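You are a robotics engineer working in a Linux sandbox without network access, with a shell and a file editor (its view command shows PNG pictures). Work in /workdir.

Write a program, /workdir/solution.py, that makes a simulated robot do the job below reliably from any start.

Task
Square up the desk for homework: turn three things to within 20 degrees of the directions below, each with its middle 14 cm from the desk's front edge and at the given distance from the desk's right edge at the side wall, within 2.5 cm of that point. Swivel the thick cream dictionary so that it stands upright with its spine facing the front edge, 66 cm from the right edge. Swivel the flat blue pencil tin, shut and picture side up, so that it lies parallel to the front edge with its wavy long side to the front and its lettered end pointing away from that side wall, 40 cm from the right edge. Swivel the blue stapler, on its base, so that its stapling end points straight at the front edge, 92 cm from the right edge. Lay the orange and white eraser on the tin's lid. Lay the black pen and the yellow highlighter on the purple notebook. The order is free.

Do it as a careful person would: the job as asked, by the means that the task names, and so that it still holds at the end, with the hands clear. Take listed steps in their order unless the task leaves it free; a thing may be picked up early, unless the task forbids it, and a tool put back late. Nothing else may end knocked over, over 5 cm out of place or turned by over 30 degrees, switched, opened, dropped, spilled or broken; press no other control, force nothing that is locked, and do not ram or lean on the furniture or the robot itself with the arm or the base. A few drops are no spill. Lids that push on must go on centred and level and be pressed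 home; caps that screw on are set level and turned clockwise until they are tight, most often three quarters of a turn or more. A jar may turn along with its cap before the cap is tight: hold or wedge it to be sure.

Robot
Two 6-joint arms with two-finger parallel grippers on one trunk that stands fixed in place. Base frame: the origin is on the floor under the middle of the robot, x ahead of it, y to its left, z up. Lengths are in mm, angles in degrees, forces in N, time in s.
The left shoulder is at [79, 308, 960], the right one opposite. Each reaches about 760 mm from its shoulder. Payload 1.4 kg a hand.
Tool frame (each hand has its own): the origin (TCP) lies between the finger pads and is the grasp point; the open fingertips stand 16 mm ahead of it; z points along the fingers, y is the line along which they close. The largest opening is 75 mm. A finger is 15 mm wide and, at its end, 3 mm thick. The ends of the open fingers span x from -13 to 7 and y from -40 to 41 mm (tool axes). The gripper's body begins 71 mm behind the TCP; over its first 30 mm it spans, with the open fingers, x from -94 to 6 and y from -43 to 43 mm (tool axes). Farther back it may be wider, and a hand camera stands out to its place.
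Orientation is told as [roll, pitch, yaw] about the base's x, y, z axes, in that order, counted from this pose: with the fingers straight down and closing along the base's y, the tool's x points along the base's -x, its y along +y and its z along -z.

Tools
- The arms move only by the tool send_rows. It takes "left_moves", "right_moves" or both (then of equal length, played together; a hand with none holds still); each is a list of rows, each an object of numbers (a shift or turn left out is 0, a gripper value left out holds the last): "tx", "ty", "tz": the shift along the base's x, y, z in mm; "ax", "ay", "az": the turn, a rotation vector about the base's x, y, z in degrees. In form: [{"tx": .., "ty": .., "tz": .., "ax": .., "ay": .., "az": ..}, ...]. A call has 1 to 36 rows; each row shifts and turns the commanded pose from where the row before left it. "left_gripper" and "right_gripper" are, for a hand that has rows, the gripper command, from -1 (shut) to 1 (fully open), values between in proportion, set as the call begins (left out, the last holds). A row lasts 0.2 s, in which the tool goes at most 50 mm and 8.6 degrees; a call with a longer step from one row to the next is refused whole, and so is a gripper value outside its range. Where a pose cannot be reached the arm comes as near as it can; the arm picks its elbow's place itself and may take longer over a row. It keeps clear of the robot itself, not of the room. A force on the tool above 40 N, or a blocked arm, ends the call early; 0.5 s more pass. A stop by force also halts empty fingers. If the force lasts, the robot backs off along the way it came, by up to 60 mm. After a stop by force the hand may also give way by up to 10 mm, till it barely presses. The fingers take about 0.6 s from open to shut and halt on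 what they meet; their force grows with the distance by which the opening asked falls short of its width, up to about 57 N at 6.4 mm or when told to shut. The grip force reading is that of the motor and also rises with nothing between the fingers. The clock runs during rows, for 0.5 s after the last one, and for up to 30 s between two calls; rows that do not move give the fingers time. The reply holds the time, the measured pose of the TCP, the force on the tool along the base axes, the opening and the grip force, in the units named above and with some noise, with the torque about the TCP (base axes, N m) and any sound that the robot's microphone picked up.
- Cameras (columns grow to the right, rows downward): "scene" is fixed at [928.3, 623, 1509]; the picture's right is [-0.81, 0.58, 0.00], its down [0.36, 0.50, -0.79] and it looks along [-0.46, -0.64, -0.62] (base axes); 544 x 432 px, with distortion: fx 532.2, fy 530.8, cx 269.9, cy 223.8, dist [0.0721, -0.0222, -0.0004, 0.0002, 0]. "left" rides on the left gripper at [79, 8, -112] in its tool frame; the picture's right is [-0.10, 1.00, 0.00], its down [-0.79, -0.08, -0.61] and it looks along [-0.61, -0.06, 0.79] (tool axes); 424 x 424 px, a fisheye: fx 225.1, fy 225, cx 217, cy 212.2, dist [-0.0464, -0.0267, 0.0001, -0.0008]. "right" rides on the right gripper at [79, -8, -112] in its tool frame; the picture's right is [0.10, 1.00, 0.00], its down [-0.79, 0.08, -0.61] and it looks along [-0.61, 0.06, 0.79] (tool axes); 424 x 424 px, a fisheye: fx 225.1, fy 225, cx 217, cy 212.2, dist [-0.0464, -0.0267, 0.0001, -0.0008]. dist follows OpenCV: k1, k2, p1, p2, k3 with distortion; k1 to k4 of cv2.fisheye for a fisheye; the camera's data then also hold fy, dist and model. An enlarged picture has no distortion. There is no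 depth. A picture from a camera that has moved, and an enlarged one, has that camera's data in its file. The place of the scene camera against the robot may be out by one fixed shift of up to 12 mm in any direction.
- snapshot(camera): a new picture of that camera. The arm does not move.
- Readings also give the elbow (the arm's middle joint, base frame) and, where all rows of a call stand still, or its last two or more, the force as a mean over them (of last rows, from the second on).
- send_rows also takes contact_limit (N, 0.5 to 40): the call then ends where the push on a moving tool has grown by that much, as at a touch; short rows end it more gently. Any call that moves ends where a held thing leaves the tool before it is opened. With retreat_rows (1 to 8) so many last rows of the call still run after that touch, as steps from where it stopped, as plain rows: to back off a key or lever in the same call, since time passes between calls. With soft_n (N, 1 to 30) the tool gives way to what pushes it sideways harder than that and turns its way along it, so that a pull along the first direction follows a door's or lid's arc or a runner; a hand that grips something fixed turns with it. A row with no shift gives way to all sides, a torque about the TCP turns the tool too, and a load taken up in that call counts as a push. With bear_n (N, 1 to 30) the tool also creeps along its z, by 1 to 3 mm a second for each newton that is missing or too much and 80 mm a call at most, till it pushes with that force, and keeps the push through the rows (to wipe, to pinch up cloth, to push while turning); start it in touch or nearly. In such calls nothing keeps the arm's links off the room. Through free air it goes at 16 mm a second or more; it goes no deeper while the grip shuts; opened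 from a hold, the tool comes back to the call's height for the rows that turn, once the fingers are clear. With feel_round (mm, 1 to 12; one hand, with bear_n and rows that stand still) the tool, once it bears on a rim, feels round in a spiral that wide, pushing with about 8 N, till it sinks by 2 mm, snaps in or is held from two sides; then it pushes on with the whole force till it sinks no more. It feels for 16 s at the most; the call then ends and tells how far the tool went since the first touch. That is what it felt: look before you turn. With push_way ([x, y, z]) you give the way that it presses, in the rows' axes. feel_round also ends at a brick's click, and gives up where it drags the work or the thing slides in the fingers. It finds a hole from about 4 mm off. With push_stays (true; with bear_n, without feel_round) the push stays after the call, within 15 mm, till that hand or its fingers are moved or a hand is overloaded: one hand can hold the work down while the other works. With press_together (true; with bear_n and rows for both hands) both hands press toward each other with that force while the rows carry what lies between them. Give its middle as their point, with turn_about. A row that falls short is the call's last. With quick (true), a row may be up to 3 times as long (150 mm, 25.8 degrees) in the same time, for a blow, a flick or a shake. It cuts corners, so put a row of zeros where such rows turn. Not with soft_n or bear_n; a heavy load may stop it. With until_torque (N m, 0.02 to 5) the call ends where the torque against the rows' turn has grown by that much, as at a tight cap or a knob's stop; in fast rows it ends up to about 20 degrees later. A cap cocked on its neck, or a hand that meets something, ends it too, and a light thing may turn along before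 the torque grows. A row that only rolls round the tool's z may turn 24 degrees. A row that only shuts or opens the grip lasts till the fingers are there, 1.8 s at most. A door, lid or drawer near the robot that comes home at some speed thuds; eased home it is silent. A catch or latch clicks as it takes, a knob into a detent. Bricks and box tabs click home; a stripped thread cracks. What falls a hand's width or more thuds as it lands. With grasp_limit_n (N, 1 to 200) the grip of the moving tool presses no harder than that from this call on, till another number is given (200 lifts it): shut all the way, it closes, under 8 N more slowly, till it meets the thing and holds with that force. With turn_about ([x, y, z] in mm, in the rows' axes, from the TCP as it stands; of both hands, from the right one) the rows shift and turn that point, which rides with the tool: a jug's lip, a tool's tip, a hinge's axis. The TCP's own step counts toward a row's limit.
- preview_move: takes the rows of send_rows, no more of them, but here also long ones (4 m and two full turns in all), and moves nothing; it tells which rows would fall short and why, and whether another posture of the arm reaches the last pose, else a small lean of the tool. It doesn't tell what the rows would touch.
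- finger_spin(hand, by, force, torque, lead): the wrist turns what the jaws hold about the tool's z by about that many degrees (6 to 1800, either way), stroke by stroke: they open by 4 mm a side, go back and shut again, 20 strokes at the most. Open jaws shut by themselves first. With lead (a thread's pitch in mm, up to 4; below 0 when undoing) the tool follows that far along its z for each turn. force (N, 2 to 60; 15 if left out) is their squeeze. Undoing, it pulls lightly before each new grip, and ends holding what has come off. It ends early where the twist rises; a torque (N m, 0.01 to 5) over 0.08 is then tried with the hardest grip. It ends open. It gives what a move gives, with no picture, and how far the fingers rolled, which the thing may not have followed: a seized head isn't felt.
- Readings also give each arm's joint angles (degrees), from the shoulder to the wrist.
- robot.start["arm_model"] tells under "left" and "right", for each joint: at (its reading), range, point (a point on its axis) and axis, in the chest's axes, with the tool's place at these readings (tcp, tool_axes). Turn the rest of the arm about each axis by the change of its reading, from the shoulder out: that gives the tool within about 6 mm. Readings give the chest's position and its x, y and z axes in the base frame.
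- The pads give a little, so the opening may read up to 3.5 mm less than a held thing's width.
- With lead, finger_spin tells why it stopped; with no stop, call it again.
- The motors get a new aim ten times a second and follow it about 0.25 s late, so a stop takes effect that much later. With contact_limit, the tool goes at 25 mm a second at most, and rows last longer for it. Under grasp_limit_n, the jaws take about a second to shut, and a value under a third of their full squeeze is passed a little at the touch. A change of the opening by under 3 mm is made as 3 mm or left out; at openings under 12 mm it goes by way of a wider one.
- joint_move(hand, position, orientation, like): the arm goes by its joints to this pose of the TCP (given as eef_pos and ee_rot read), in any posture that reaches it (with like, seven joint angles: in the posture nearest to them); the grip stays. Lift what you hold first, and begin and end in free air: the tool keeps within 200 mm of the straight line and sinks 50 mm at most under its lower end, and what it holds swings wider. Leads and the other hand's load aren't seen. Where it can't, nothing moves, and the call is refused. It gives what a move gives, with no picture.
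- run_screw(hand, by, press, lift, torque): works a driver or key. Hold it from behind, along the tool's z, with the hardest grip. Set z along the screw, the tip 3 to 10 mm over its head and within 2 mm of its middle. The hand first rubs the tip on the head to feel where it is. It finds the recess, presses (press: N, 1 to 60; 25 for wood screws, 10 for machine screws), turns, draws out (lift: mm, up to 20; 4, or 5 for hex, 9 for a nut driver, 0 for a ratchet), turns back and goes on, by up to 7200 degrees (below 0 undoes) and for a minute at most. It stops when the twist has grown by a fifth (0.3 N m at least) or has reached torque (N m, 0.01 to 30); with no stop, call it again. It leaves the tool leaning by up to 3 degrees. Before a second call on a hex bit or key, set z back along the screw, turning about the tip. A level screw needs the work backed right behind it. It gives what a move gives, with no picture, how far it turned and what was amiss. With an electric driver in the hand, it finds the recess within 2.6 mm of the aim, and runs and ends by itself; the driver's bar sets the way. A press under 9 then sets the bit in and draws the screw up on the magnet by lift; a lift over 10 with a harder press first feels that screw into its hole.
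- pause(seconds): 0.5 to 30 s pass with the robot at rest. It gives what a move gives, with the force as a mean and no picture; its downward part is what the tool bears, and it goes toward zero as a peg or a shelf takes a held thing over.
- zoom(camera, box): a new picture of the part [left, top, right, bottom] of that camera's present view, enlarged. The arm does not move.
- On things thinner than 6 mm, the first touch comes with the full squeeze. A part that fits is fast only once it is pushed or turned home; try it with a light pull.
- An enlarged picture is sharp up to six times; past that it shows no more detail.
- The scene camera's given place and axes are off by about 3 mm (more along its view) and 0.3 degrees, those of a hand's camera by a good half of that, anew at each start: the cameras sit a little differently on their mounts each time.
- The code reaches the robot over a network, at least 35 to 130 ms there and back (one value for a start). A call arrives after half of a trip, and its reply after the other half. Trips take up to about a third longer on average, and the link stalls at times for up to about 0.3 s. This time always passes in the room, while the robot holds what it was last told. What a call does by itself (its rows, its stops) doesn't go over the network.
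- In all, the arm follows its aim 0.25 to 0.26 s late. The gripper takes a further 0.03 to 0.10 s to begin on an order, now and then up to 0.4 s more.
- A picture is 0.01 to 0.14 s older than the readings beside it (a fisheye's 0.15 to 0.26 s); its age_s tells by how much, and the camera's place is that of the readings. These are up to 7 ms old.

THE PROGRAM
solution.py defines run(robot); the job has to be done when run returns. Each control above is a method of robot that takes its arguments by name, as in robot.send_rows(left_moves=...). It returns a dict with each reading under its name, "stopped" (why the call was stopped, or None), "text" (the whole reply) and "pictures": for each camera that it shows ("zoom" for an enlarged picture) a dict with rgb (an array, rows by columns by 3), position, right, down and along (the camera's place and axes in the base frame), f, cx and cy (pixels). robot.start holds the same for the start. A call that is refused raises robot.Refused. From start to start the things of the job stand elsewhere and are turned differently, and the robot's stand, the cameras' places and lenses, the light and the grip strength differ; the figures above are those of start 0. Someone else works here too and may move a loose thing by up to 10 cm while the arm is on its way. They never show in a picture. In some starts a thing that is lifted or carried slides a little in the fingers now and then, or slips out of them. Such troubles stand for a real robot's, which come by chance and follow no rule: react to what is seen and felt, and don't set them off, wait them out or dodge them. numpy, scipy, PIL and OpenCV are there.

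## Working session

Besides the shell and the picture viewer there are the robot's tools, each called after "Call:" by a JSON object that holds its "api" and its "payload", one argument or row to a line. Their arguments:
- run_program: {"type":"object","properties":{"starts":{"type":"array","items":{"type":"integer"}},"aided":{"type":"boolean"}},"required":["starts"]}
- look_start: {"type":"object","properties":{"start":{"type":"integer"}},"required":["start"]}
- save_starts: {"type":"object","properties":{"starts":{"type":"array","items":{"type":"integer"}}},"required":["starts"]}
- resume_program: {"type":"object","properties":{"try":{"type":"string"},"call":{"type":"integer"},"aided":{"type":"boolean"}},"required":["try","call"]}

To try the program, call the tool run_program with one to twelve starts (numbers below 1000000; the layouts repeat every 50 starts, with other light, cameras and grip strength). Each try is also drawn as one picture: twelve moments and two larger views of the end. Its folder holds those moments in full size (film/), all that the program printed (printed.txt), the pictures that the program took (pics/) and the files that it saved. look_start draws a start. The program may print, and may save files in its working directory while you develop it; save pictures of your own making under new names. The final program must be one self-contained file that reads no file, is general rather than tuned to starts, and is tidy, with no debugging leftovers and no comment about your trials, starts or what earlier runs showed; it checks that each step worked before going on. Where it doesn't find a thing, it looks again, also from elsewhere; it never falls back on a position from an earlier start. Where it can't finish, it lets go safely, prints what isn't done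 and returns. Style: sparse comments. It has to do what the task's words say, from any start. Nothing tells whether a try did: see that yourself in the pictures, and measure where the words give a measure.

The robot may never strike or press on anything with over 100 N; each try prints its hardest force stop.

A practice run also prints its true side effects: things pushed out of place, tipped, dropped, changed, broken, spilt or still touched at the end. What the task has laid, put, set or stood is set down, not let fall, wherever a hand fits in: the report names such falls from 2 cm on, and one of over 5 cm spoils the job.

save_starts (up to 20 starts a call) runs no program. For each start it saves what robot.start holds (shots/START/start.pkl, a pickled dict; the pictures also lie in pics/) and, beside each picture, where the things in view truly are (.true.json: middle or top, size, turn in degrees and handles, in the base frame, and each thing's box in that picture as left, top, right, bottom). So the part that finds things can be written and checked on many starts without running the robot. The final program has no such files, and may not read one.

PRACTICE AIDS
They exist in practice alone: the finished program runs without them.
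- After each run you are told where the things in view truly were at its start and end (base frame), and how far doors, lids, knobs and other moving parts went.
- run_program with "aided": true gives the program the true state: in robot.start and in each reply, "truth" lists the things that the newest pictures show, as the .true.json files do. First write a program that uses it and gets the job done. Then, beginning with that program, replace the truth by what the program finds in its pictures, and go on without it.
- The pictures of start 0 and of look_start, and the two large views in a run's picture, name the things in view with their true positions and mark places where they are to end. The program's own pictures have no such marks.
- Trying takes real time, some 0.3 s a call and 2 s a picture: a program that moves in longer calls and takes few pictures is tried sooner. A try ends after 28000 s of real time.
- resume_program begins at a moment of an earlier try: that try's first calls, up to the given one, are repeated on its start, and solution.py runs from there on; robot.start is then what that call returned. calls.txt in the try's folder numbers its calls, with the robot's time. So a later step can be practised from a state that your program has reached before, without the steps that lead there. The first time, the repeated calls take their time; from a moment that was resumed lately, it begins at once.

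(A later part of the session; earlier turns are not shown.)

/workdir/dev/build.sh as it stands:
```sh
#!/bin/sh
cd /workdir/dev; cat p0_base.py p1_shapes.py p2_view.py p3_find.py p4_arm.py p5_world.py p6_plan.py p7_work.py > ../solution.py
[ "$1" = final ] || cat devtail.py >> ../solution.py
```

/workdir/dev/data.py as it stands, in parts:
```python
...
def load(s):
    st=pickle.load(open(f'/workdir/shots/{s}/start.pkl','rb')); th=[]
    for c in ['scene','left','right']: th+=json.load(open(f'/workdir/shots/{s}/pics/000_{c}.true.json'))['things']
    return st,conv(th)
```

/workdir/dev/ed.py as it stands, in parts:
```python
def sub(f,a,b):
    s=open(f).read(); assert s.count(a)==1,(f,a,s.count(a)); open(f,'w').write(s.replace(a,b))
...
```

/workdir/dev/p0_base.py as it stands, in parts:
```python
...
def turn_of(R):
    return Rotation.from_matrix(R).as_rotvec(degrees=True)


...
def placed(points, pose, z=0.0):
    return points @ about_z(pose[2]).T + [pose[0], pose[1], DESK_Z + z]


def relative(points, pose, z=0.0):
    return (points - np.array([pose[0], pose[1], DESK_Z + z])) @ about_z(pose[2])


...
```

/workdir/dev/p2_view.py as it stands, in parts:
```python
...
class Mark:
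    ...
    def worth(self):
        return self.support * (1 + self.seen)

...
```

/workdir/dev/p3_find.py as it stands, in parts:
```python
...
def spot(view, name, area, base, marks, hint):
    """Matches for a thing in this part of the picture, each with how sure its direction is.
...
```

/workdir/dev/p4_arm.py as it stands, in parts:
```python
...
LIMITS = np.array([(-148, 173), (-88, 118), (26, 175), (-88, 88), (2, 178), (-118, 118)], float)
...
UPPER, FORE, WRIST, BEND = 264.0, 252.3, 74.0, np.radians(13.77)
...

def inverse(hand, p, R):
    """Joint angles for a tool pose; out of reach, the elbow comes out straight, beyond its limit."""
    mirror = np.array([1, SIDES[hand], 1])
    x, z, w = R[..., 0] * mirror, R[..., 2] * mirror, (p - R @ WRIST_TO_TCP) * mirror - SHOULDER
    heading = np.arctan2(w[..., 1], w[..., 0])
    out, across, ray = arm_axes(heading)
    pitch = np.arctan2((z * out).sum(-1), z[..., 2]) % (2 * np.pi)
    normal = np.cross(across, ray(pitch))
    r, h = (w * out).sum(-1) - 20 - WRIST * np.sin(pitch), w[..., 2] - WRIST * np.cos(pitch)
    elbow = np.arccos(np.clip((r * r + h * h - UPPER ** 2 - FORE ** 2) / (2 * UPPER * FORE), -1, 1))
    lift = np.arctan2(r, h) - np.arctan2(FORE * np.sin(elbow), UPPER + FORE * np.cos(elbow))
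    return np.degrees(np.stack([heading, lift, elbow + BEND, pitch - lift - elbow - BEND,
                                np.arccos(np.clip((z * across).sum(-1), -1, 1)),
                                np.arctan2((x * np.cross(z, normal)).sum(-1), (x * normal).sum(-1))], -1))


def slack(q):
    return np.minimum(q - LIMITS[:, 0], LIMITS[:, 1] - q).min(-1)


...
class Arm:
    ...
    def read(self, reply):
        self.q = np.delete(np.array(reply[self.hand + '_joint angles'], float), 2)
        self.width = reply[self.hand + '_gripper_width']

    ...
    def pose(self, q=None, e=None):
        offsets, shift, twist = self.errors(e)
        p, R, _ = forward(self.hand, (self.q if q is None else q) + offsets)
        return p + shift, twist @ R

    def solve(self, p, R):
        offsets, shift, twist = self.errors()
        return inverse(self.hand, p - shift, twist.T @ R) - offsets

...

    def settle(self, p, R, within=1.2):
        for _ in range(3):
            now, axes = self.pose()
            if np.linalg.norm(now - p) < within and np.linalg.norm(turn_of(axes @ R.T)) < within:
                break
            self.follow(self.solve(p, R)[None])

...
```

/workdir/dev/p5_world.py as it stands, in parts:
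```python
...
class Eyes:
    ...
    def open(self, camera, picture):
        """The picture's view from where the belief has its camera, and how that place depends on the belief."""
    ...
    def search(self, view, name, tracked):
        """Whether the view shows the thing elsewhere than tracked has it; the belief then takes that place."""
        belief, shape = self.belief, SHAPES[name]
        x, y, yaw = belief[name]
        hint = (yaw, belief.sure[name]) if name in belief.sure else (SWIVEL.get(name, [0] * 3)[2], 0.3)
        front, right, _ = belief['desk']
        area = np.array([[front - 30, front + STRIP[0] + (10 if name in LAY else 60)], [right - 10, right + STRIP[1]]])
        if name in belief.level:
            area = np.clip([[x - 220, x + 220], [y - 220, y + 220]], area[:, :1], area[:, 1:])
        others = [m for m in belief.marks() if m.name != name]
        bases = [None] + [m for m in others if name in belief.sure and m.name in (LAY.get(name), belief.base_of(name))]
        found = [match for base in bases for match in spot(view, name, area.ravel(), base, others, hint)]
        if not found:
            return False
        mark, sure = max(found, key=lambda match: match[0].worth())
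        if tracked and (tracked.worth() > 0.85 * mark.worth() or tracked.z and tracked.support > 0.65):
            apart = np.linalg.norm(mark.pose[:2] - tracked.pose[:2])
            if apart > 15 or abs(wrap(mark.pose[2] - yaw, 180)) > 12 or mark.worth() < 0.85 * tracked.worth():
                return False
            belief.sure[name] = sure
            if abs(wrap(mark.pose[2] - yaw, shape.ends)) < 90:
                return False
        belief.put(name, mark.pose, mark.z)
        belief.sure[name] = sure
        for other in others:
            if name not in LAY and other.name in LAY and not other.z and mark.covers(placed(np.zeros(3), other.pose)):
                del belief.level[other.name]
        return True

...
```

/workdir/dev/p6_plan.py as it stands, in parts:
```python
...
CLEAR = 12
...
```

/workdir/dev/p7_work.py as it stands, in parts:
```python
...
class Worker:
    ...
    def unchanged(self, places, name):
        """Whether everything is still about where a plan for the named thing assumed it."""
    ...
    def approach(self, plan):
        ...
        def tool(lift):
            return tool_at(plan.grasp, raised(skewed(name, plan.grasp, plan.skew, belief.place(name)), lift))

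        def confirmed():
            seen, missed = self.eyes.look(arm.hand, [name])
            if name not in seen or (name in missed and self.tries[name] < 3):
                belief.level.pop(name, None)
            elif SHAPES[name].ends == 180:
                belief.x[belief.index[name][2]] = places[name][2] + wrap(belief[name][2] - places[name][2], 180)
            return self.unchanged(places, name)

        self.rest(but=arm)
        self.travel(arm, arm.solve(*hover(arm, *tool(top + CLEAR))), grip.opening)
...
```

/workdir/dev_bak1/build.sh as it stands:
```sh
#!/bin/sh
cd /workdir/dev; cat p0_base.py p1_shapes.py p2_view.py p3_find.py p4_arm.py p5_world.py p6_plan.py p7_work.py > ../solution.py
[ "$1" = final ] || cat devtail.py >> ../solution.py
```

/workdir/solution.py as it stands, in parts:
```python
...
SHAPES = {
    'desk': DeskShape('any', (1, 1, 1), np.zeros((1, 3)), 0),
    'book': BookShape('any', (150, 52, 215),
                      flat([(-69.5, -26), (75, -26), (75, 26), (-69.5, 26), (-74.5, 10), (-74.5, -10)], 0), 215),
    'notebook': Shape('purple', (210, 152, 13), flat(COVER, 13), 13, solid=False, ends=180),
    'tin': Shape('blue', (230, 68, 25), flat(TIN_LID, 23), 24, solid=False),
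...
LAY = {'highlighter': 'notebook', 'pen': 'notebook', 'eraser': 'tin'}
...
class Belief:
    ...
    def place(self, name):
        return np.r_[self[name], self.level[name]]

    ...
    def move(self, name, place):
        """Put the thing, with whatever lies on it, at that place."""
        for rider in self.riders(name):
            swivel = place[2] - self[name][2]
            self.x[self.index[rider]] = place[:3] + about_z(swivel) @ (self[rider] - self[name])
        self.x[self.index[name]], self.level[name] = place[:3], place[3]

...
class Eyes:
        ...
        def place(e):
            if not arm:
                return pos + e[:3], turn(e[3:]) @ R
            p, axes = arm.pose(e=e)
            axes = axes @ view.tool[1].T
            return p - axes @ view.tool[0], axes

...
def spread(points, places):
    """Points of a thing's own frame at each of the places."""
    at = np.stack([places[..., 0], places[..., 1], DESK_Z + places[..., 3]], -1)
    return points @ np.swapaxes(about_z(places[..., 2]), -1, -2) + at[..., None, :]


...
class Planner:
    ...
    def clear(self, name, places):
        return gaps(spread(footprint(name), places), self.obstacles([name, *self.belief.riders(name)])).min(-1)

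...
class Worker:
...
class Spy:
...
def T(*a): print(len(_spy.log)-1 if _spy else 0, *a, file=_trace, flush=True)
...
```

```bash
cd /workdir/dev; cat ed.py brief.sh t27.py; python3 - <<'E'
import pickle,numpy as np
log,_=pickle.load(open('../runs/012_start54/log.pkl','rb'))
m=log[0][2]['arm_model']
for j in m['right']['joints'] if 'joints' in m['right'] else m['right']: print(j)
E
```

```text
def sub(f,a,b):
    s=open(f).read(); assert s.count(a)==1,(f,a,s.count(a)); open(f,'w').write(s.replace(a,b))
def between(f,a,b,new):
    s=open(f).read(); i=s.index(a); j=s.index(b,i) if b else len(s); open(f,'w').write(s[:i]+new+s[j:])
#!/bin/sh
# plans, grips, stops, losses and truth changes outside of holds
for d in "$@"; do echo "== $d"; awk '
/ grip \(0/ {hold=1} / grip \([1-9]/ {hold=0}
/PLAN|STOPPED|GONE|LOST|Traceback|Error|sound|heard/ {print; next}
/TRUTH/ {if(!hold) print; next}
/ grip \(0/ {print}' $d/trace.txt | sed 's/  */ /g; s/ skew 0.0//; s/\. / /g; s/\.\]/]/g' | cut -c1-170; done
from rp import *
log,views=pickle.load(open(sys.argv[1]+'/log.pkl','rb')); h=sys.argv[2]; a,b=map(int,sys.argv[3:5])
w=Worker(R0(log[0][2])); arm=w.arms[h]; p,R=arm.aim
for i,(n,kw,r) in enumerate(log[:b+1]):
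    if n=='send_rows' and h+'_moves' in kw:
        for m in kw[h+'_moves']: p=p+[m['tx'],m['ty'],m['tz']]; R=turn([m['ax'],m['ay'],m['az']])@R
        arm.read(r)
        if r['stopped']: p,R=forward(h,arm.q)[:2]
        if i>=a: print(i,'aimq',inverse(h,p,R),'q',arm.q,'d',arm.q-inverse(h,p,R),'dp',forward(h,arm.q)[0]-p,r[h+'_joint angles'][2],[l for l in r['text'].split('\n') if 'short' in l or 'reach' in l])
at
range
point
axis
slides
tcp
tool_axes
```

```bash
cd /workdir/dev; cp -r /workdir/dev /workdir/dev_bak2 2>/dev/null; python3 - <<'E'
from ed import *
sub('p4_arm.py','''def inverse(hand, p, R):
    """Joint angles for a tool pose; out of reach, the elbow comes out straight, beyond its limit."""''','''def inverse(hand, p, R, straightest):
    """Joint angles for a tool pose. A pose out of reach is drawn in, at its height, till the elbow is at that angle."""''')
sub('p4_arm.py','''    elbow = np.arccos(np.clip((r * r''','''    reach = UPPER ** 2 + FORE ** 2 + 2 * UPPER * FORE * np.cos(np.radians(straightest) - BEND)
    r = np.minimum(r, np.sqrt(np.maximum(reach - h * h, 0)))
    elbow = np.arccos(np.clip((r * r''')
sub('p4_arm.py','twist.T @ R) - offsets','twist.T @ R, LIMITS[2, 0] + 1 + offsets[2]) - offsets')
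sub('p4_arm.py','''    def settle(self, p, R, within=1.2):
        for _ in range(3):
            now, axes = self.pose()
            if np.linalg.norm(now - p) < within and np.linalg.norm(turn_of(axes @ R.T)) < within:
                break
''','''    def settle(self, p, R):
        """Correct the tool's pose, most exactly along the line on which the fingers close."""
        for _ in range(3):
            now, axes = self.pose()
            if (np.abs((now - p) @ R) < [4, 1, 4]).all() and np.linalg.norm(turn_of(axes @ R.T)) < 1.2:
                break
''')
sub('p5_world.py','''        found = [match for base in bases for match in spot(view, name, area.ravel(), base, others, hint)]
''','''        found = [(mark, sure) for base in bases for mark, sure in spot(view, name, area.ravel(), base, others, hint)
                 if relative(placed(np.zeros(3), mark.pose), belief['desk'])[0] > 3]
''')
sub('p5_world.py','''        if tracked and (tracked.worth() > 0.85 * mark.worth() or tracked.z and tracked.support > 0.65):
            apart = np.linalg.norm(mark.pose[:2] - tracked.pose[:2])
            if apart''','''        apart = np.linalg.norm(mark.pose[:2] - (tracked or mark).pose[:2])
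        if tracked and (tracked.worth() > 0.85 * mark.worth()
                        or tracked.support > 0.65 and (tracked.z or apart > shape.size[0] / 2)):
            if apart''')
sub('p7_work.py','''            return self.unchanged(places, name)

        self.rest''','''            return self.unchanged(places, name) and slack(arm.solve(*tool(top + CLEAR))) > 1.5

        self.rest''')
E
grep -n "inverse(" *.py | head; grep -n -B8 -A25 "landed" /dev/null; grep -n "PLAN\|STOPPED\|grip" ../runs/010_start7/trace.txt | cut -c1-150 | head -40
```

```text
p4_arm.py:42:def inverse(hand, p, R, straightest):
p4_arm.py:108:        return inverse(self.hand, p - shift, twist.T @ R, LIMITS[2, 0] + 1 + offsets[2]) - offsets
t15.py:11:        qc=inverse(hand,p,R); q=np.delete(np.array(r[hand+'_joint angles'],float),2)
t27.py:9:        if i>=a: print(i,'aimq',inverse(h,p,R),'q',arm.q,'d',arm.q-inverse(h,p,R),'dp',forward(h,arm.q)[0]-p,r[h+'_joint angles'][2],[l for l in r['text'].split('\n') if 'short' in l or 'reach' in l])
t7.py:7:        q=kin0.Q(st,h); p,R,_=forward(h,q); print(np.abs(p-st[h+'_eef_pos']).max(),np.abs(inverse(h,p,R)-q).max())
t8.py:13:            q=kin0.Q(r,h); c=inverse(h,*cmd)
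8:5 PLAN highlighter right lean 0 tip [5. 0. 0.] skew 0.0 cost 0.9 [ 359.2 -166.9   79.3    0. ] -> [ 504.6 -359.1   77.    13. ]
18:15     grip (0, 20) 16.6 16.1
26:20     grip (36,) 36.4 0.2
30:23 PLAN pen right lean 15 tip [0. 0. 0.] skew 0.0 cost 1.1 [ 407.5 -302.9   91.4    0. ] -> [ 554.9 -366.6   92.1   13. ]
40:33     grip (0, 20) 9.0 18.6
48:38     grip (27,) 27.0 0.0
52:41 PLAN tin left lean 20 tip [-60.   2.   5.] skew 0.0 cost 0.6 [503.6 -20.3 319.8   0. ] -> [466.7 -94.5 269.8   0. ]
69:55 PLAN tin left lean 20 tip [-60.   2.   5.] skew 0.0 cost 0.6 [489.1 -33.5 320.    0. ] -> [467.2 -96.8 269.9   0. ]
79:65     grip (0, 25) 63.0 26.4
83:68     grip (75,) 74.9 0.1
87:71 PLAN eraser right lean 15 tip [-3.  0.  0.] skew 0.0 cost 0.5 [335.1 101.3  79.6   0. ] -> [469.  -94.5  90.5  25. ]
88:72     grip (41,) 41.0 0.1
89:72 PLAN eraser right lean 15 tip [-3.  0.  0.] skew 0.0 cost 0.5 [335.1 101.3  79.6   0. ] -> [469.  -94.5  90.5  25. ]
90:72 PLAN eraser right lean 15 tip [-3.  0.  0.] skew 0.0 cost 0.5 [335.1 101.3  79.6   0. ] -> [469.  -94.5  90.5  25. ]
91:72 PLAN book left lean 35 tip [  0.   0. 175.] skew 0.0 cost 0.8 [466.5 244.7  44.8   0. ] -> [467.8 163.4  -0.1   0. ]
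101:83     grip (0, 200) 51.8 53.5
111:90     grip (75,) 74.9 0.0
115:93 PLAN stapler left lean 15 tip [20.  0.  4.] skew 0.0 cost 0.6 [444.4 452.3 309.3   0. ] -> [468.9 423.  359.8   0. ]
126:104     grip (0, 25) 37.6 21.5
132:108     grip (75,) 74.5 0.0
136:111 PLAN eraser right lean 35 tip [-3.  0.  0.] skew 0.0 cost 1.2 [340.6 103.2  79.5   0. ] -> [473.9 -94.4  89.7  25. ]
146:120     grip (0, 15) 21.2 14.0
156:125     grip (41,) 41.2 0.0
160:128 PLAN tin right lean 15 tip [-60.   2.   5.] skew 0.0 cost 0.1 [476.5 -88.1 -90.5   0. ] -> [466.7 -99.  -90.2   0. ]
171:139     grip (0, 25) 62.6 21.0
178:142     grip (75,) 75.1 0.1
182:145 PLAN none ['pen']
188:150 PLAN none []
```

```bash
cd /workdir; python3 - <<'E'
import glob,re
import numpy as np
for f in sorted(glob.glob('runs/0*/trace.txt')):
    L=open(f).read().split('\n'); hold=False
    for i,l in enumerate(L):
        if ' grip (0' in l: hold=True
        elif ' grip (' in l: hold=False
        if 'TRUTH' in l and not hold:
            n=[float(x) for x in re.findall(r'-?\d+\.?\d*',l.split('TRUTH')[1])]
            if len(n)==8 and np.hypot(n[0]-n[4],n[1]-n[5])>20:
                print('==',f); print('\n'.join(x[:170] for x in L[max(0,i-5):i+3]))
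E
```

```text
== runs/010_start5/trace.txt
97     move l 7 err [ 0.  -1.1  0.8] dq [ 0.1  0.  -0.3  0.3 -0.1  0. ] F [-1. -0. -3.] w 75.0 
98     move l 3 err [-0.9 -1.   2.2] dq [ 0.2 -0.5  0.3  0.   0.3  0.2] F [ 5.  1. -1.] w 75.0 
99   look left des:0.19/63 boo:0.75/100 sta*:0.87/57  [568.8 322.8  -1.    0. ] dz 133.6
99 PLAN pen right lean 30 tip [0. 0. 0.] skew 0.0 cost 9.4 [ 464.  -440.3   62.2    0. ] -> [ 648.8 -484.2  173.4   13. ]
100     move l 11 err [-0.8  0.1  0.6] dq [-0.1  0.1 -0.2  0.4 -0.1 -0.4] F [3. 1. 1.] w 75.0 
101       TRUTH pen [ 462. -433.  785.   61.] -> [ 472. -372.  785.   61.]
101     move r 18 err [ 2.7 -1.1 -0.9] dq [-0.   0.8 -1.   0.4  0.1  0.2] F [-4.  0.  0.] w 27.2 
102       TRUTH pen [ 472. -372.  785.   61.] -> [ 472. -370.  785.   61.]
== runs/010_start5/trace.txt
101       TRUTH pen [ 462. -433.  785.   61.] -> [ 472. -372.  785.   61.]
101     move r 18 err [ 2.7 -1.1 -0.9] dq [-0.   0.8 -1.   0.4  0.1  0.2] F [-4.  0.  0.] w 27.2 
102       TRUTH pen [ 472. -372.  785.   61.] -> [ 472. -370.  785.   61.]
102   look right des:0.17/47 not:0.97/50 hig:0.96/20 pen*:0.85/65  [ 469.  -406.7   61.8    0. ] dz 85.4
102 PLAN pen right lean 35 tip [0. 0. 0.] skew 0.0 cost 5.1 [ 469.  -406.7   61.8    0. ] -> [ 653.3 -484.6    8.6   13. ]
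103       TRUTH pen [ 472. -370.  785.   61.] -> [ 478. -339.  785.   61.]
103     move r 26 err [ 1.1 -0.1 -1.3] dq [ 0.1  0.4 -0.3 -0.   0.   0.1] F [ 1.  1. -1.] w 27.2 
104   GONE {'pen'}
== runs/010_start9/trace.txt
56     move r 3 err [ 1.8  0.9 -0.5] dq [-0.1  0.4 -0.7  0.2 -0.4  0.1] F [5. 1. 0.] w 74.9 
57   look right des:0.90/40 not:0.96/42 tin*:0.96/99 hig:0.95/22 pen:0.92/15  [ 517.7 -158.5  -88.7    0. ] dz 96.9
57 PLAN eraser right lean 45 tip [-3.  0.  0.] skew 0.0 cost 4.5 [401.5  42.4 248.3   0. ] -> [ 517.7 -158.5  271.3   25. ]
58     move r 33 err [ 0.1 -1.1  1.9] dq [-0.1 -0.4  0.2  0.1  0.1 -0.2] F [2. 1. 2.] w 41.0 
59   look right des:0.21/56 boo:0.87/75 tin:0.98/20 sta:0.81/23 era*:0.98/22  [400.2  40.4 249.8   0. ] dz 82.8
60       TRUTH eraser [ 399.   49.  786. -108.] -> [ 469.  111.  786. -107.]
60     move r 4 err [1.5 0.6 2.7] dq [-0.1 -0.2 -0.1  0.  -0.2 -0.2] F [0. 1. 0.] w 41.0 
61   GONE {'eraser'}
== runs/011_start17/trace.txt
58   look left des:0.89/41 not:0.78/22 tin*:0.95/82 hig:0.91/14 pen:0.98/8 era:0.89/17  [ 460.2 -152.7  -90.     0. ] dz 94.2
58 PLAN eraser right lean 15 tip [-3.  0.  0.] skew 0.0 cost 0.8 [347.7  29.9  45.4   0. ] -> [ 460.2 -152.7   90.    25. ]
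59     move l 28 err [ 1.6  0.5 -0.2] dq [ 0.   0.2 -0.2 -0.2  0.   0.3] F [2. 1. 1.] w 74.7 
60     move r 11 err [ 1.1 -0.5 -2.6] dq [ 0.   0.2  0.3 -0.5  0.5 -0. ] F [2. 1. 1.] w 40.9 
61   look right des:0.98/81 boo:0.91/26 tin:0.95/59 era*:0.93/28  [348.   29.9  45.4   0. ] dz 79.3
62       TRUTH eraser [346.  36. 786.  46.] -> [360. -58. 786.  41.]
62     move r 4 err [1.9 1.  0.6] dq [-0.1  0.1 -0.2 -0.2 -0.   0.1] F [-3. -4.  1.] w 40.9 
63   look right des:0.99/82 boo:0.76/20 tin:0.96/45 era*:0.97/41  [361.4 -63.1  40.3   0. ] dz 39.6
```

```bash
cd /workdir/dev; cat > fault.py <<'E'

# ---- fault injection (development only)
_w=None; _dropped=set(); _shaken=set(); _rng=np.random.default_rng(5)
_init=Worker.__init__
def _i(s,robot):
    global _w,_rng
    _init(s,robot); _w=s; _dropped.clear(); _shaken.clear(); _rng=np.random.default_rng(int(abs(robot.start['left_eef_pos'][0])*10))
Worker.__init__=_i
_ga=Spy.__getattr__
def _g(s,name):
    call=_ga(s,name)
    def c(**kw):
        held=_w.belief.held if _w else None
        key=[k for k in kw if k.endswith('_moves')]
        if name=='send_rows' and held and held not in _dropped and len(kw[key[0]])>7 and any(abs(r['tx'])+abs(r['ty'])>3 for r in kw[key[0]]):
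            _dropped.add(held); k=key[0]; rows=kw[k]; n=int(len(rows)*_rng.uniform(0.2,0.9)); T('INJECT drop',held,n,len(rows))
            r=call(**{k:rows[:n]})
            if held in LAY:
                call(**{k:[{'tx':0}]*4,k.replace('moves','gripper'):-0.1})
                call(**{k:[{'tz':20}]*1})
                r=call(**{k:[{'tx':0}]*7,k.replace('moves','gripper'):-1})
            return {**r,'stopped':'injected loss'}
        return call(**kw)
    return c
Spy.__getattr__=_g
_ch=Worker.choose
def _c(s):
    p=_ch(s); b=s.belief
    if p is None: return p
    name='notebook' if p.name=='pen' and 'notebook' not in _shaken else p.name
    if name in _shaken or name in LAY: return p
    _shaken.add(name); true=b.place(name)
    for _ in range(60):
        a=_rng.uniform(0,6.28); d=_rng.uniform(40,100); pl=true+[d*np.cos(a),d*np.sin(a),_rng.normal(0,6),0]
        if s.planner.clear(name,pl[None])[0]>12 and relative(spread(SHAPES[name].body,pl),b['desk'])[...,0].min()>0:
            b.move(name,pl); q=_ch(s)
            if q is not None and q.name==p.name: T('INJECT moved',name,true,'believed',pl); return q
            b.move(name,true)
    return p
Worker.choose=_c
E
sh build.sh; cat fault.py >> ../solution.py; python3 -c "import ast;ast.parse(open('/workdir/solution.py').read())"; sed -i 's/PLAN|STOPPED/PLAN|INJECT|STOPPED/' brief.sh
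```

```text
(no output)
```

Call:
{"api": "run_program", "payload": {
  "starts": [100,103,108,112],
  "aided": true
}}

```text
start 100: the program ran to its end; ended at 310 s after 228 calls; force stops 0; side effects: eraser tipped; picture: runs/013_start100/film.png
truly, at the start (base frame, mm): book middle [553.0, 93.0, 887.0], turned -45.0 degrees; desk front strip top [505.0, 140.0, 780.0], turned -90.0 degrees; stapler middle [484.0, 342.0, 796.0], turned -50.0 degrees; highlighter middle [405.0, -219.0, 788.0], turned -100.0 degrees; notebook middle [578.0, -407.0, 786.0], turned -94.0 degrees; blue pencil tin middle [529.0, -132.0, 791.0], turned -40.0 degrees; eraser middle [395.0, -7.0, 786.0], turned 3.0 degrees; pen middle [414.0, -422.0, 785.0], turned 70.0 degrees; highlighter cap middle [396.0, -267.0, 788.0], turned -101.0 degrees; stapler arm middle [485.0, 341.0, 821.0], turned to -0.0 degrees (shut 0.0, open 9.0); pencil tin lid middle [530.0, -130.0, 804.0], turned to -0.0 degrees (shut 0.0, open 130.0)
truly, at the end (base frame, mm): book middle [508.0, 96.0, 887.0], turned -90.0 degrees; desk front strip top [505.0, 140.0, 780.0], turned -90.0 degrees; stapler middle [484.0, 342.0, 796.0], turned -50.0 degrees; highlighter middle [565.0, -414.0, 801.0], turned -175.0 degrees; notebook middle [578.0, -407.0, 786.0], turned -94.0 degrees; blue pencil tin middle [514.0, -154.0, 791.0], turned -90.0 degrees; eraser middle [459.0, -87.0, 791.0], turned 97.0 degrees; pen middle [529.0, -379.0, 797.0], turned 166.0 degrees; stapler arm middle [485.0, 341.0, 821.0], turned to -0.0 degrees (shut 0.0, open 9.0); pencil tin lid middle [515.0, -153.0, 804.0], turned to -0.0 degrees (shut 0.0, open 130.0); highlighter cap middle [516.0,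 -417.0, 801.0], turned -176.0 degrees; backpack zip pull middle [754.0, 121.0, 859.0], turned to 25.0 degrees (shut 0.0, open 175.0); lead's small plug middle [702.0, 605.0, 788.0], turned 0.0 degrees
truly, parts that move: stapler arm turns from 0 (shut) to 9 (open) degrees: -0 at the start, -0 to -0 on the way, -0 at the end; pencil tin lid turns from 0 (shut) to 130 (open) degrees: -0 at the start, -0 to -0 on the way, -0 at the end; top drawer unit drawer slides from 0 (shut) to 445 (open) mm: 0 at the start, 0 to 0 on the way, 0 at the end; dark brown magazine cover turns from 0 (shut) to 180 (open) degrees: -0 at the start, -0 to -0 on the way, -0 at the end; navy magazine cover turns from 0 (shut) to 180 (open) degrees: -0 at the start, -0 to -0 on the way, -0 at the end; thick reading book cover turns from 0 (shut) to 180 (open) degrees: -0 at the start, -0 to -0 on the way, -0 at the end; white basketball magazine cover turns from 0 (shut) to 180 (open) degrees: -0 at the start, -0 to -0 on the way, -0 at the end; backpack zip pull turns from 0 (shut) to 175 (open) degrees: 25 at the start, 25 to 25 on the way, 25 at the end
Interrupted: injected loss
Interrupted: injected loss
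Interrupted: injected loss
Interrupted: injected loss
Interrupted: injected loss
Interrupted: the fingers landed on something
Interrupted: the fingers landed on something
Interrupted: the fingers landed on something
Interrupted: the fingers landed on something
Interrupted: the fingers landed on something
Interrupted: the fingers landed on something
Interrupted: the fingers landed on something
Interrupted: the fingers landed on something
Not done: eraser, stapler
calls 229 pics 73 cpu 52

start 103: the program ran to its end; ended at 327 s after 207 calls; force stops 0; side effects: eraser tipped; book cream tipped; picture: runs/013_start103/film.png
truly, at the start (base frame, mm): book middle [663.0, 60.0, 887.0], turned -45.0 degrees; desk front strip top [555.0, 140.0, 780.0], turned -90.0 degrees; stapler middle [543.0, 396.0, 796.0], turned -50.0 degrees; highlighter middle [455.0, -219.0, 788.0], turned -100.0 degrees; notebook middle [605.0, -442.0, 786.0], turned 1.0 degrees; blue pencil tin middle [579.0, -132.0, 791.0], turned -40.0 degrees; eraser middle [496.0, 13.0, 786.0], turned 5.0 degrees; pen middle [466.0, -382.0, 785.0], turned -114.0 degrees; highlighter cap middle [446.0, -267.0, 788.0], turned -101.0 degrees; stapler arm middle [544.0, 395.0, 821.0], turned to -0.0 degrees (shut 0.0, open 9.0); pencil tin lid middle [580.0, -130.0, 804.0], turned to -0.0 degrees (shut 0.0, open 130.0)
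truly, at the end (base frame, mm): book middle [562.0, 191.0, 806.0], turned -85.0 degrees; stapler middle [562.0, 372.0, 796.0], turned 0.0 degrees; highlighter middle [585.0, -311.0, 797.0], turned -159.0 degrees; notebook middle [607.0, -441.0, 786.0], turned 1.0 degrees; blue pencil tin middle [579.0, -132.0, 791.0], turned -40.0 degrees; eraser middle [527.0, -30.0, 786.0], turned -27.0 degrees; pen middle [600.0, -465.0, 797.0], turned 135.0 degrees; stapler arm middle [563.0, 372.0, 821.0], turned to -0.0 degrees (shut 0.0, open 9.0); pencil tin lid middle [580.0, -130.0, 804.0], turned to -0.0 degrees (shut 0.0, open 130.0); highlighter cap middle [595.0, -358.0, 805.0], turned -159.0 degrees
truly, parts that move: stapler arm turns from 0 (shut) to 9 (open) degrees: -0 at the start, -0 to -0 on the way, -0 at the end; pencil tin lid turns from 0 (shut) to 130 (open) degrees: -0 at the start, -0 to -0 on the way, -0 at the end; top drawer unit drawer slides from 0 (shut) to 445 (open) mm: 0 at the start, 0 to 0 on the way, 0 at the end; dark brown magazine cover turns from 0 (shut) to 180 (open) degrees: -0 at the start, -0 to -0 on the way, -0 at the end; navy magazine cover turns from 0 (shut) to 180 (open) degrees: -0 at the start, -0 to -0 on the way, -0 at the end; middle drawer unit drawer slides from 0 (shut) to 445 (open) mm: 0 at the start, 0 to 0 on the way, 0 at the end; white basketball magazine cover turns from 0 (shut) to 180 (open) degrees: -0 at the start, -0 to -0 on the way, -0 at the end; thick reading book cover turns from 0 (shut) to 180 (open) degrees: -0 at the start, -0 to -0 on the way, -0 at the end
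Interrupted: injected loss
Interrupted: injected loss
Interrupted: injected loss
Interrupted: injected loss
Interrupted: injected loss
Not done: highlighter, tin, eraser, book
calls 208 pics 80 cpu 58

start 108: the program ran to its end; ended at 468 s after 294 calls; force stops 0; side effects: eraser tipped; picture: runs/013_start108/film.png
truly, at the start (base frame, mm): book middle [487.0, 113.0, 887.0], turned -45.0 degrees; desk front strip top [555.0, 140.0, 780.0], turned -90.0 degrees; stapler middle [558.0, 483.0, 796.0], turned -50.0 degrees; highlighter middle [455.0, -219.0, 788.0], turned -100.0 degrees; notebook middle [624.0, -438.0, 786.0], turned -80.0 degrees; blue pencil tin middle [579.0, -132.0, 791.0], turned -40.0 degrees; eraser middle [472.0, 7.0, 786.0], turned 177.0 degrees; pen middle [455.0, -376.0, 785.0], turned 92.0 degrees; highlighter cap middle [446.0, -267.0, 788.0], turned -101.0 degrees; stapler arm middle [559.0, 482.0, 821.0], turned to -0.0 degrees (shut 0.0, open 9.0); pencil tin lid middle [580.0, -130.0, 804.0], turned to -0.0 degrees (shut 0.0, open 130.0)
truly, at the end (base frame, mm): book middle [561.0, 112.0, 887.0], turned -90.0 degrees; desk front strip top [555.0, 140.0, 780.0], turned -90.0 degrees; stapler middle [562.0, 367.0, 796.0], turned 0.0 degrees; highlighter middle [619.0, -411.0, 801.0], turned -80.0 degrees; notebook middle [624.0, -438.0, 786.0], turned -80.0 degrees; blue pencil tin middle [552.0, -151.0, 791.0], turned -85.0 degrees; eraser middle [507.0, -89.0, 791.0], turned -92.0 degrees; pen middle [608.0, -461.0, 798.0], turned 176.0 degrees; pencil tin lid middle [554.0, -150.0, 804.0], turned to -0.0 degrees (shut 0.0, open 130.0); stapler arm middle [564.0, 367.0, 821.0], turned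 to -0.0 degrees (shut 0.0, open 9.0); highlighter cap middle [571.0, -419.0, 801.0], turned -80.0 degrees
truly, parts that move: stapler arm turns from 0 (shut) to 9 (open) degrees: -0 at the start, -0 to -0 on the way, -0 at the end; pencil tin lid turns from 0 (shut) to 130 (open) degrees: -0 at the start, -0 to 0.1 on the way, -0 at the end; top drawer unit drawer slides from 0 (shut) to 445 (open) mm: 0 at the start, 0 to 0 on the way, 0 at the end; dark brown magazine cover turns from 0 (shut) to 180 (open) degrees: -0 at the start, -0 to -0 on the way, -0 at the end; navy magazine cover turns from 0 (shut) to 180 (open) degrees: -0 at the start, -0 to -0 on the way, -0 at the end; thick reading book cover turns from 0 (shut) to 180 (open) degrees: -0 at the start, -0 to -0 on the way, -0 at the end; backpack zip pull turns from 0 (shut) to 175 (open) degrees: 25 at the start, 25 to 25 on the way, 25 at the end; document case lid turns from 0 (shut) to 175 (open) degrees: -0 at the start, -0 to -0 on the way, -0 at the end
Interrupted: injected loss
Interrupted: injected loss
Interrupted: injected loss
Interrupted: injected loss
Interrupted: injected loss
Interrupted: the fingers landed on something
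Interrupted: the fingers did not close on it
Interrupted: injected loss
Not done: eraser
calls 295 pics 100 cpu 77

start 112: the program ran to its end; ended at 424 s after 262 calls; force stops 0; side effects: none; picture: runs/013_start112/film.png
truly, at the start (base frame, mm): book middle [651.0, 174.0, 887.0], turned -45.0 degrees; desk front strip top [555.0, 140.0, 780.0], turned -90.0 degrees; stapler middle [540.0, 330.0, 796.0], turned -50.0 degrees; highlighter middle [455.0, -219.0, 788.0], turned -100.0 degrees; notebook middle [615.0, -406.0, 786.0], turned -178.0 degrees; blue pencil tin middle [599.0, -181.0, 791.0], turned -40.0 degrees; eraser middle [541.0, -3.0, 786.0], turned 23.0 degrees; pen middle [482.0, -441.0, 785.0], turned -113.0 degrees; highlighter cap middle [446.0, -267.0, 788.0], turned -101.0 degrees; stapler arm middle [541.0, 329.0, 821.0], turned to -0.0 degrees (shut 0.0, open 9.0); pencil tin lid middle [600.0, -179.0, 804.0], turned to -0.0 degrees (shut 0.0, open 130.0)
truly, at the end (base frame, mm): book middle [558.0, 113.0, 887.0], turned -89.0 degrees; desk front strip top [555.0, 140.0, 780.0], turned -90.0 degrees; stapler middle [561.0, 366.0, 796.0], turned 0.0 degrees; highlighter middle [615.0, -373.0, 801.0], turned -175.0 degrees; notebook middle [616.0, -405.0, 786.0], turned -179.0 degrees; blue pencil tin middle [582.0, -179.0, 791.0], turned -47.0 degrees; eraser middle [586.0, -170.0, 811.0], turned -40.0 degrees; pen middle [561.0, -441.0, 798.0], turned -62.0 degrees; stapler arm middle [563.0, 366.0, 821.0], turned to -0.0 degrees (shut 0.0, open 9.0)
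truly, parts that move: stapler arm turns from 0 (shut) to 9 (open) degrees: -0 at the start, -0 to -0 on the way, -0 at the end; pencil tin lid turns from 0 (shut) to 130 (open) degrees: -0 at the start, -0 to -0 on the way, -0 at the end; top drawer unit drawer slides from 0 (shut) to 445 (open) mm: 0 at the start, 0 to 0 on the way, 0 at the end; dark brown magazine cover turns from 0 (shut) to 180 (open) degrees: -0 at the start, -0 to -0 on the way, -0 at the end; navy magazine cover turns from 0 (shut) to 180 (open) degrees: -0 at the start, -0 to -0 on the way, -0 at the end; backpack zip pull turns from 0 (shut) to 175 (open) degrees: 25 at the start, 25 to 25 on the way, 25 at the end; green exercise book cover turns from 0 (shut) to 180 (open) degrees: -0 at the start, -0 to -0 on the way, -0 at the end; document case lid turns from 0 (shut) to 175 (open) degrees: -0 at the start, -0 to -0 on the way, -0 at the end
Interrupted: injected loss
Interrupted: injected loss
Interrupted: injected loss
Interrupted: injected loss
Interrupted: injected loss
Interrupted: the fingers landed on something
Interrupted: the fingers landed on something
Interrupted: the fingers landed on something
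Interrupted: the fingers landed on something
Interrupted: the fingers landed on something
Interrupted: the fingers landed on something
Interrupted: injected loss
Interrupted: the fingers landed on something
Not done: tin
calls 263 pics 78 cpu 48
```

```bash
cd /workdir; sh dev/brief.sh runs/013_start100 runs/013_start103 | cut -c1-150
```

```text
== runs/013_start100
1 look scene des:0.91/92 boo:0.88/137 not:0.98/60 tin:0.96/38 sta:0.98/53 hig:0.71/16 pen:0.85/14 LOST ['eraser'] 
2 look scene des:0.75/36 boo*:0.95/89 not:0.99/152 tin:0.98/101 hig:0.47/43 pen:0.74/35 LOST ['eraser'] [550.1 97.2 45 0 ] 
5 PLAN highlighter right lean 20 tip [0 0 0] cost 0.8 [ 393.7 -262.9 81.4 0 ] -> [ 574.1 -429.8 -4.2 13 ]
7 PLAN highlighter right lean 20 tip [0 0 0] cost 0.7 [ 402.4 -221 79.6 0 ] -> [ 573.1 -430.9 -4.1 13 ]
14 grip (0, 25) 16.2 21.7
15 INJECT drop highlighter 31 36
23 PLAN pen right lean 15 tip [0 0 0] cost 3.6 [ 409.3 -423.4 70.5 0 ] -> [ 576.8 -364.7 175.9 13 ]
23 PLAN pen right lean 15 tip [0 0 0] cost 4.3 [ 409.3 -423.4 70.5 0 ] -> [ 555.8 -313.3 178.9 13 ]
23 INJECT moved notebook [ 573.7 -407.1 175.9 0 ] believed [ 555 -355.8 178.9 0 ]
25 PLAN pen right lean 15 tip [0 0 0] cost 3.3 [ 407.5 -424.2 70.8 0 ] -> [ 573.2 -360.8 176.5 13 ]
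28 TRUTH pen [ 414 -422 785 70] -> [ 412 -474 785 74]
29 GONE {'pen'}
30 GONE {'pen'}
30 look scene des:1.00/47 boo:0.92/98 not:0.73/133 tin:0.98/73 hig:0.83/85 LOST ['pen'] 
33 PLAN pen right lean 30 tip [0 0 0] cost 3.4 [ 405.4 -480.6 74.1 0 ] -> [ 573.6 -362.4 176.2 13 ]
41 grip (0, 25) 8.7 22.4
42 INJECT drop pen 25 33
50 PLAN tin right lean 15 tip [25 2 5] cost 2.4 [ 525.3 -130.9 320 0 ] -> [ 508.1 -152.2 269.9 0 ]
50 PLAN tin right lean 25 tip [25 2 5] cost 4.3 [ 584 -192.4 325.9 0 ] -> [ 508.1 -152.2 269.9 0 ]
50 INJECT moved tin [ 525.3 -130.9 320 0 ] believed [ 584 -192.4 325.9 0 ]
52 PLAN tin right lean 15 tip [25 2 5] cost 2.4 [ 525.3 -129.3 319.8 0 ] -> [ 508.2 -152.2 269.9 0 ]
61 TRUTH tin [ 529 -132 791 -40] -> [ 527 -134 791 -41]
61 grip (0, 25) 66.4 21.9
61 INJECT drop tin 9 26
64 TRUTH tin [ 521 -139 791 -58] -> [ 515 -142 791 -60]
66 PLAN tin right lean 15 tip [-60 2 5] cost 0.4 [ 511.4 -138.9 -60.2 0 ] -> [ 508.4 -151.7 -90 0 ]
78 grip (0, 25) 62.9 21.4
83 PLAN eraser right lean 15 tip [0 0 0] cost 1.2 [383.5 -5.1 3.8 0 ] -> [ 511.2 -149.1 89.7 25 ]
93 TRUTH eraser [395 -7 786 3] -> [395 -9 786 3]
93 grip (0, 25) 21.2 21.5
94 INJECT drop eraser 18 36
99 PLAN book right lean 60 tip [-24 0 175] cost 3.6 [551.3 95.4 46.3 0 ] -> [507.7 108.1 -0.1 0 ]
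99 PLAN book right lean 60 tip [-24 0 175] cost 3.6 [565.9 138.1 50.1 0 ] -> [507.7 108.1 -0.1 0 ]
99 INJECT moved book [551.3 95.4 46.3 0 ] believed [565.9 138.1 50.1 0 ]
100 TRUTH book [553 93 887 45] -> [562 111 887 37]
102 PLAN book left lean 50 tip [ 0 0 175] cost 2.4 [560.7 113.3 37.2 0 ] -> [508.5 108.5 -0.1 0 ]
113 grip (0, 200) 51.9 57.0
116 INJECT drop book 3 10
122 PLAN book left lean 35 tip [ 0 0 175] cost 0.3 [520.2 92.3 -1.2 0 ] -> [508.5 109.1 -0.1 0 ]
133 grip (0, 200) 51.9 57.1
141 PLAN stapler left lean 15 tip [20 0 4] cost 0.5 [484.8 345.4 310 0 ] -> [509 369.8 359.9 0 ]
141 PLAN stapler left lean 15 tip [20 0 4] cost 0.6 [561.6 360.7 310.3 0 ] -> [509 369.8 359.9 0 ]
141 INJECT moved stapler [484.8 345.4 310 0 ] believed [561.6 360.7 310.3 0 ]
143 PLAN stapler left lean 15 tip [20 0 4] cost 0.5 [482.8 347.7 309.6 0 ] -> [508.5 369.8 360 0 ]
151 PLAN stapler left lean 15 tip [20 0 4] cost 0.5 [482.6 347.1 309.8 0 ] -> [508.4 369.7 360 0 ]
159 PLAN stapler left lean 15 tip [20 0 4] cost 0.5 [482.9 348.1 309.8 0 ] -> [508.7 369.7 359.9 0 ]
167 PLAN stapler left lean 15 tip [20 0 4] cost 0.5 [482.3 348.2 309.8 0 ] -> [508.3 369.6 360 0 ]
175 PLAN stapler left lean 15 tip [20 0 4] cost 0.5 [482.4 347.9 309.8 0 ] -> [508.4 369.6 360 0 ]
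183 PLAN stapler left lean 15 tip [20 0 4] cost 0.5 [482.6 347.5 309.8 0 ] -> [508.6 369.5 359.9 0 ]
191 PLAN stapler left lean 15 tip [20 0 4] cost 0.5 [482.8 347.5 309.8 0 ] -> [508.7 369.5 359.9 0 ]
199 PLAN stapler left lean 15 tip [20 0 4] cost 0.5 [483 347.8 309.8 0 ] -> [508.8 369.5 359.9 0 ]
207 PLAN eraser right lean 40 tip [0 4 0] cost 6.7 [453 -85.7 51.2 0 ] -> [ 512.4 -150.7 89.5 25 ]
210 GONE {'eraser'}
214 look scene des:0.78/51 boo:0.93/129 not:0.99/146 tin:0.97/94 hig:0.93/70 pen:0.72/67 LOST ['eraser'] 
215 look scene des:0.84/54 boo:0.93/314 not:1.00/109 tin:0.97/80 hig:0.94/60 pen:0.75/56 LOST ['eraser'] 
216 look scene des:0.96/88 boo:0.93/256 not:0.99/23 tin:0.97/65 sta:0.89/92 hig:0.98/13 pen:0.76/29 LOST ['eraser'] 
217 look scene des:0.98/116 boo:0.89/229 tin:0.99/9 sta:0.94/83 LOST ['eraser'] 
217 PLAN none ['eraser', 'stapler']
219 look scene des:0.80/51 boo*:0.95/127 not:0.99/147 tin*:0.97/94 hig*:0.94/70 pen*:0.77/66 LOST ['eraser'] [ 555.1 -411.3 3.7 13 ] 
220 look scene des:0.83/54 boo*:0.93/314 not:1.00/109 tin*:0.97/80 hig*:0.94/60 pen*:0.82/56 LOST ['eraser'] [ 554.3 -411.5 3.8 13 ] 
221 look scene des:0.96/88 boo*:0.93/256 not:0.99/23 tin*:0.98/65 sta*:0.92/92 hig*:0.99/13 pen*:0.85/30 LOST ['eraser'] [ 554.7 -412 4 13 ] 
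222 look scene des:0.97/116 boo*:0.90/229 tin*:1.00/8 sta*:0.95/83 LOST ['eraser'] [ 554.7 -412 4 13 ] 
224 look scene des:0.80/51 boo:0.93/128 not:0.99/147 tin:0.97/94 hig:0.95/70 pen:0.78/66 LOST ['eraser'] 
225 look scene des:0.82/54 boo:0.92/314 not:1.00/109 tin:0.98/80 hig:0.94/60 pen:0.81/56 LOST ['eraser'] 
226 look scene des:0.96/88 boo:0.94/256 not:0.99/23 tin:0.97/65 sta:0.92/92 hig:0.99/13 pen:0.84/30 LOST ['eraser'] 
227 look scene des:0.98/116 boo:0.89/229 tin:0.99/9 sta:0.94/83 LOST ['eraser'] 
227 PLAN none ['eraser', 'stapler']
== runs/013_start103
1 look scene des:0.98/104 boo:0.89/115 not:0.97/55 tin:0.94/37 sta:0.97/41 hig:0.95/19 pen:0.99/15 LOST ['eraser'] 
2 look scene des:0.97/56 boo*:0.94/120 not:0.99/138 tin:0.98/94 hig:0.62/48 pen:0.87/39 LOST ['eraser'] [657.8 51.5 45.1 0 ] 
5 PLAN highlighter right lean 25 tip [0 0 0] cost 1.7 [ 450.8 -233 79.7 0 ] -> [ 604.5 -423.2 1 13 ]
14 grip (0, 25) 16.2 23.5
15 INJECT drop highlighter 16 34
23 PLAN pen right lean 25 tip [0 0 0] cost 3.7 [ 465.7 -385.7 65.9 0 ] -> [ 604.4 -425.1 1.4 13 ]
23 PLAN highlighter right lean 35 tip [0 0 0] cost 3.2 [ 538.2 -329.3 26.8 0 ] -> [ 655.1 -409.9 2.9 13 ]
23 PLAN highlighter right lean 40 tip [0 0 0] cost 3.6 [ 538.2 -329.3 26.8 0 ] -> [ 666.5 -404.9 4.9 13 ]
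32 grip (0, 25) 8.9 31.4
33 INJECT drop pen 11 30
41 PLAN highlighter right lean 30 tip [20 0 0] cost 2.1 [ 579.9 -328.8 116.1 13 ] -> [ 580.4 -458.8 106.3 13 ]
45 GONE {'pen', 'highlighter', 'notebook'}
50 GONE {'notebook'}
51 GONE {'pen'}
51 look scene des:0.94/25 not*:0.94/150 tin:0.98/71 hig:0.94/67 LOST ['pen'] [ 604.8 -448.8 91.1 0 ] 
56 PLAN pen right lean 25 tip [-25 0 0] cost 6.0 [ 526.4 -401.3 37.7 13 ] -> [ 601.9 -480.8 -44 13 ]
64 grip (0, 25) 9.5 30.6
72 PLAN highlighter right lean 30 tip [20 0 0] cost 3.8 [ 581.5 -330 112 13 ] -> [ 609 -419.8 136.3 13 ]
76 GONE {'highlighter', 'notebook'}
80 GONE {'notebook'}
81 PLAN eraser right lean 35 tip [0 0 0] cost 1.0 [482 2.9 5.6 0 ] -> [ 574.3 -142.6 -40 25 ]
91 grip (0, 25) 21.1 24.6
92 INJECT drop eraser 7 24
100 PLAN book right lean 70 tip [-24 0 175] cost 4.1 [659 50.6 46.3 0 ] -> [556.1 100.8 0.1 0 ]
100 PLAN book right lean 65 tip [-24 0 175] cost 4.0 [667.7 -4.7 45 0 ] -> [556.1 100.8 0.1 0 ]
100 INJECT moved book [659 50.6 46.3 0 ] believed [667.7 -4.7 45 0 ]
102 PLAN book right lean 70 tip [-24 0 175] cost 4.0 [664.8 60.6 44.1 0 ] -> [556.1 100.8 0.1 0 ]
111 grip (0, 200) 51.8 51.3
112 INJECT drop book 8 36
118 PLAN book right lean 70 tip [-24 0 175] cost 4.0 [661 55.8 39.4 0 ] -> [556.1 101 0.1 0 ]
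129 grip (0, 200) 51.8 50.6
135 TRUTH book [571 91 890 5] -> [570 100 889 5]
136 TRUTH book [570 100 889 5] -> [562 191 806 5]
137 GONE {'book'}
138 GONE {'book'}
138 look scene des:0.99/140 not:0.99/33 tin:0.96/98 sta:0.94/27 era:0.86/17 hig:0.74/45 pen:0.63/7 LOST ['book'] 
140 look scene des:0.97/68 not:0.99/130 tin:0.98/107 hig:0.89/59 pen:0.86/60 LOST ['book'] 
141 look scene des:0.99/118 not:1.00/81 tin:0.96/121 era:0.97/22 hig:0.83/55 pen:0.88/43 LOST ['book'] 
142 look scene des:1.00/118 tin:0.96/85 sta:0.95/62 era:0.98/19 LOST ['book'] 
143 look scene des:1.00/147 sta:0.93/84 LOST ['book'] 
143 PLAN stapler left lean 20 tip [20 0 4] cost 0.8 [540.6 387.5 310 0 ] -> [557.6 361.3 360 0 ]
143 PLAN stapler left lean 30 tip [-10 0 4] skew 12.0 cost 3.5 [582 428.7 312 0 ] -> [557.6 361.3 360 0 ]
143 INJECT moved stapler [540.6 387.5 310 0 ] believed [577.7 425.6 300 0 ]
146 look left des:0.99/58 tin:0.88/14 sta*:0.97/59 era:0.25/8 LOST ['book'] [540.1 388.2 309.7 0 ] dz 132.5
149 look scene des:0.97/69 not:1.00/130 tin:0.98/107 hig:0.90/59 pen:0.86/60 LOST ['book'] 
150 look scene des:0.99/118 not:1.00/80 tin:0.97/121 era:0.97/22 hig:0.85/55 pen:0.88/43 LOST ['book'] 
151 look scene des:1.00/118 tin:0.97/85 sta:0.95/62 era:0.98/19 LOST ['book'] 
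152 look scene des:1.00/147 sta:0.93/84 LOST ['book'] 
152 PLAN stapler left lean 20 tip [20 0 4] cost 0.8 [541 387.4 310 0 ] -> [558 361.4 360 0 ]
155 look left des:0.99/73 sta*:0.96/73 LOST ['book'] [540.3 386.9 309.8 0 ] dz 130.1
157 look left des:1.00/65 sta*:0.93/92 LOST ['book'] [539.8 386.9 310 0 ] dz 86.4
160 look left des:1.00/55 sta:0.76/95 LOST ['book'] dz 18.2
161 grip (0, 25) 37.5 24.5
161 INJECT drop stapler 16 25
166 look left des:0.98/60 not:0.83/18 tin:0.87/33 sta*:0.83/72 era:0.70/10 hig:0.60/8 pen:0.91/10 LOST ['book'] [548.4 374 -17 0 ] dz 127.8
169 look scene des:0.97/69 not:1.00/130 tin:0.98/107 hig:0.90/59 pen:0.86/60 LOST ['book'] 
170 look scene des:0.98/119 not:1.00/81 tin:0.97/121 era:0.98/22 hig:0.79/55 pen:0.87/43 LOST ['book'] 
171 look scene des:1.00/114 tin:0.97/85 sta:0.94/77 era:0.98/19 LOST ['book'] 
172 look scene des:1.00/142 sta:0.94/78 LOST ['book'] 
172 PLAN stapler left lean 15 tip [-10 0 4] cost 0.4 [548.8 373.8 -17.1 0 ] -> [557.9 361.1 -0 0 ]
175 look left des:0.99/89 not:0.88/19 tin:0.88/33 sta*:0.89/63 era:0.74/9 hig:0.58/8 pen:0.91/10 LOST ['book'] [548.4 372.7 -17.1 0 ] dz 133.0
177 look left des:0.99/63 not:0.77/11 tin:0.82/32 sta*:0.88/80 era:0.49/9 hig:0.65/7 pen:0.90/7 LOST ['book'] [548.1 373.3 -17.2 0 ] dz 86.8
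183 look left des:0.99/44 not:0.45/8 tin:0.63/23 sta:0.63/73 era:0.27/9 LOST ['book'] dz 23.4
184 grip (0, 25) 33.5 20.8
190 look left des:0.91/77 tin:0.77/11 sta*:0.85/63 era:0.78/6 LOST ['book'] [558.7 363.6 -0.2 0 ] dz 129.9
193 look scene des:0.96/69 not:1.00/130 tin:0.98/107 hig:0.90/59 pen:0.86/60 LOST ['book'] 
194 look scene des:0.98/118 not:1.00/81 tin:0.97/121 era:0.97/21 hig:0.83/55 pen:0.87/43 LOST ['book'] 
195 look scene des:1.00/117 tin:0.96/85 sta:0.91/76 era:0.98/19 LOST ['book'] 
196 look scene des:1.00/146 sta:0.91/77 LOST ['book'] 
196 PLAN none ['highlighter', 'tin', 'eraser', 'book']
198 look scene des:0.96/69 not:1.00/130 tin*:0.98/107 hig*:0.90/59 pen*:0.86/60 LOST ['book'] [ 585.6 -329.2 94.6 13 ] 
199 look scene des:0.99/118 not:1.00/81 tin*:0.97/122 era*:0.98/22 hig*:0.87/55 pen*:0.93/41 LOST ['book'] [ 585.6 -329.4 94.6 13 ] 
200 look scene des:1.00/117 tin*:0.97/85 sta*:0.91/76 era*:0.98/19 LOST ['book'] [ 585.5 -329.4 94.6 13 ] 
201 look scene des:1.00/147 sta*:0.91/77 LOST ['book'] [ 585.5 -329.4 94.6 13 ] 
203 look scene des:0.97/69 not:1.00/130 tin:0.98/107 hig:0.90/59 pen:0.85/61 LOST ['book'] 
204 look scene des:0.99/118 not:1.00/81 tin:0.97/122 era:0.98/22 hig:0.84/55 pen:0.92/41 LOST ['book'] 
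205 look scene des:1.00/118 tin:0.97/86 sta:0.91/76 era:0.98/19 LOST ['book'] 
206 look scene des:1.00/147 sta:0.91/77 LOST ['book'] 
206 PLAN none ['highlighter', 'tin', 'eraser', 'book']
```

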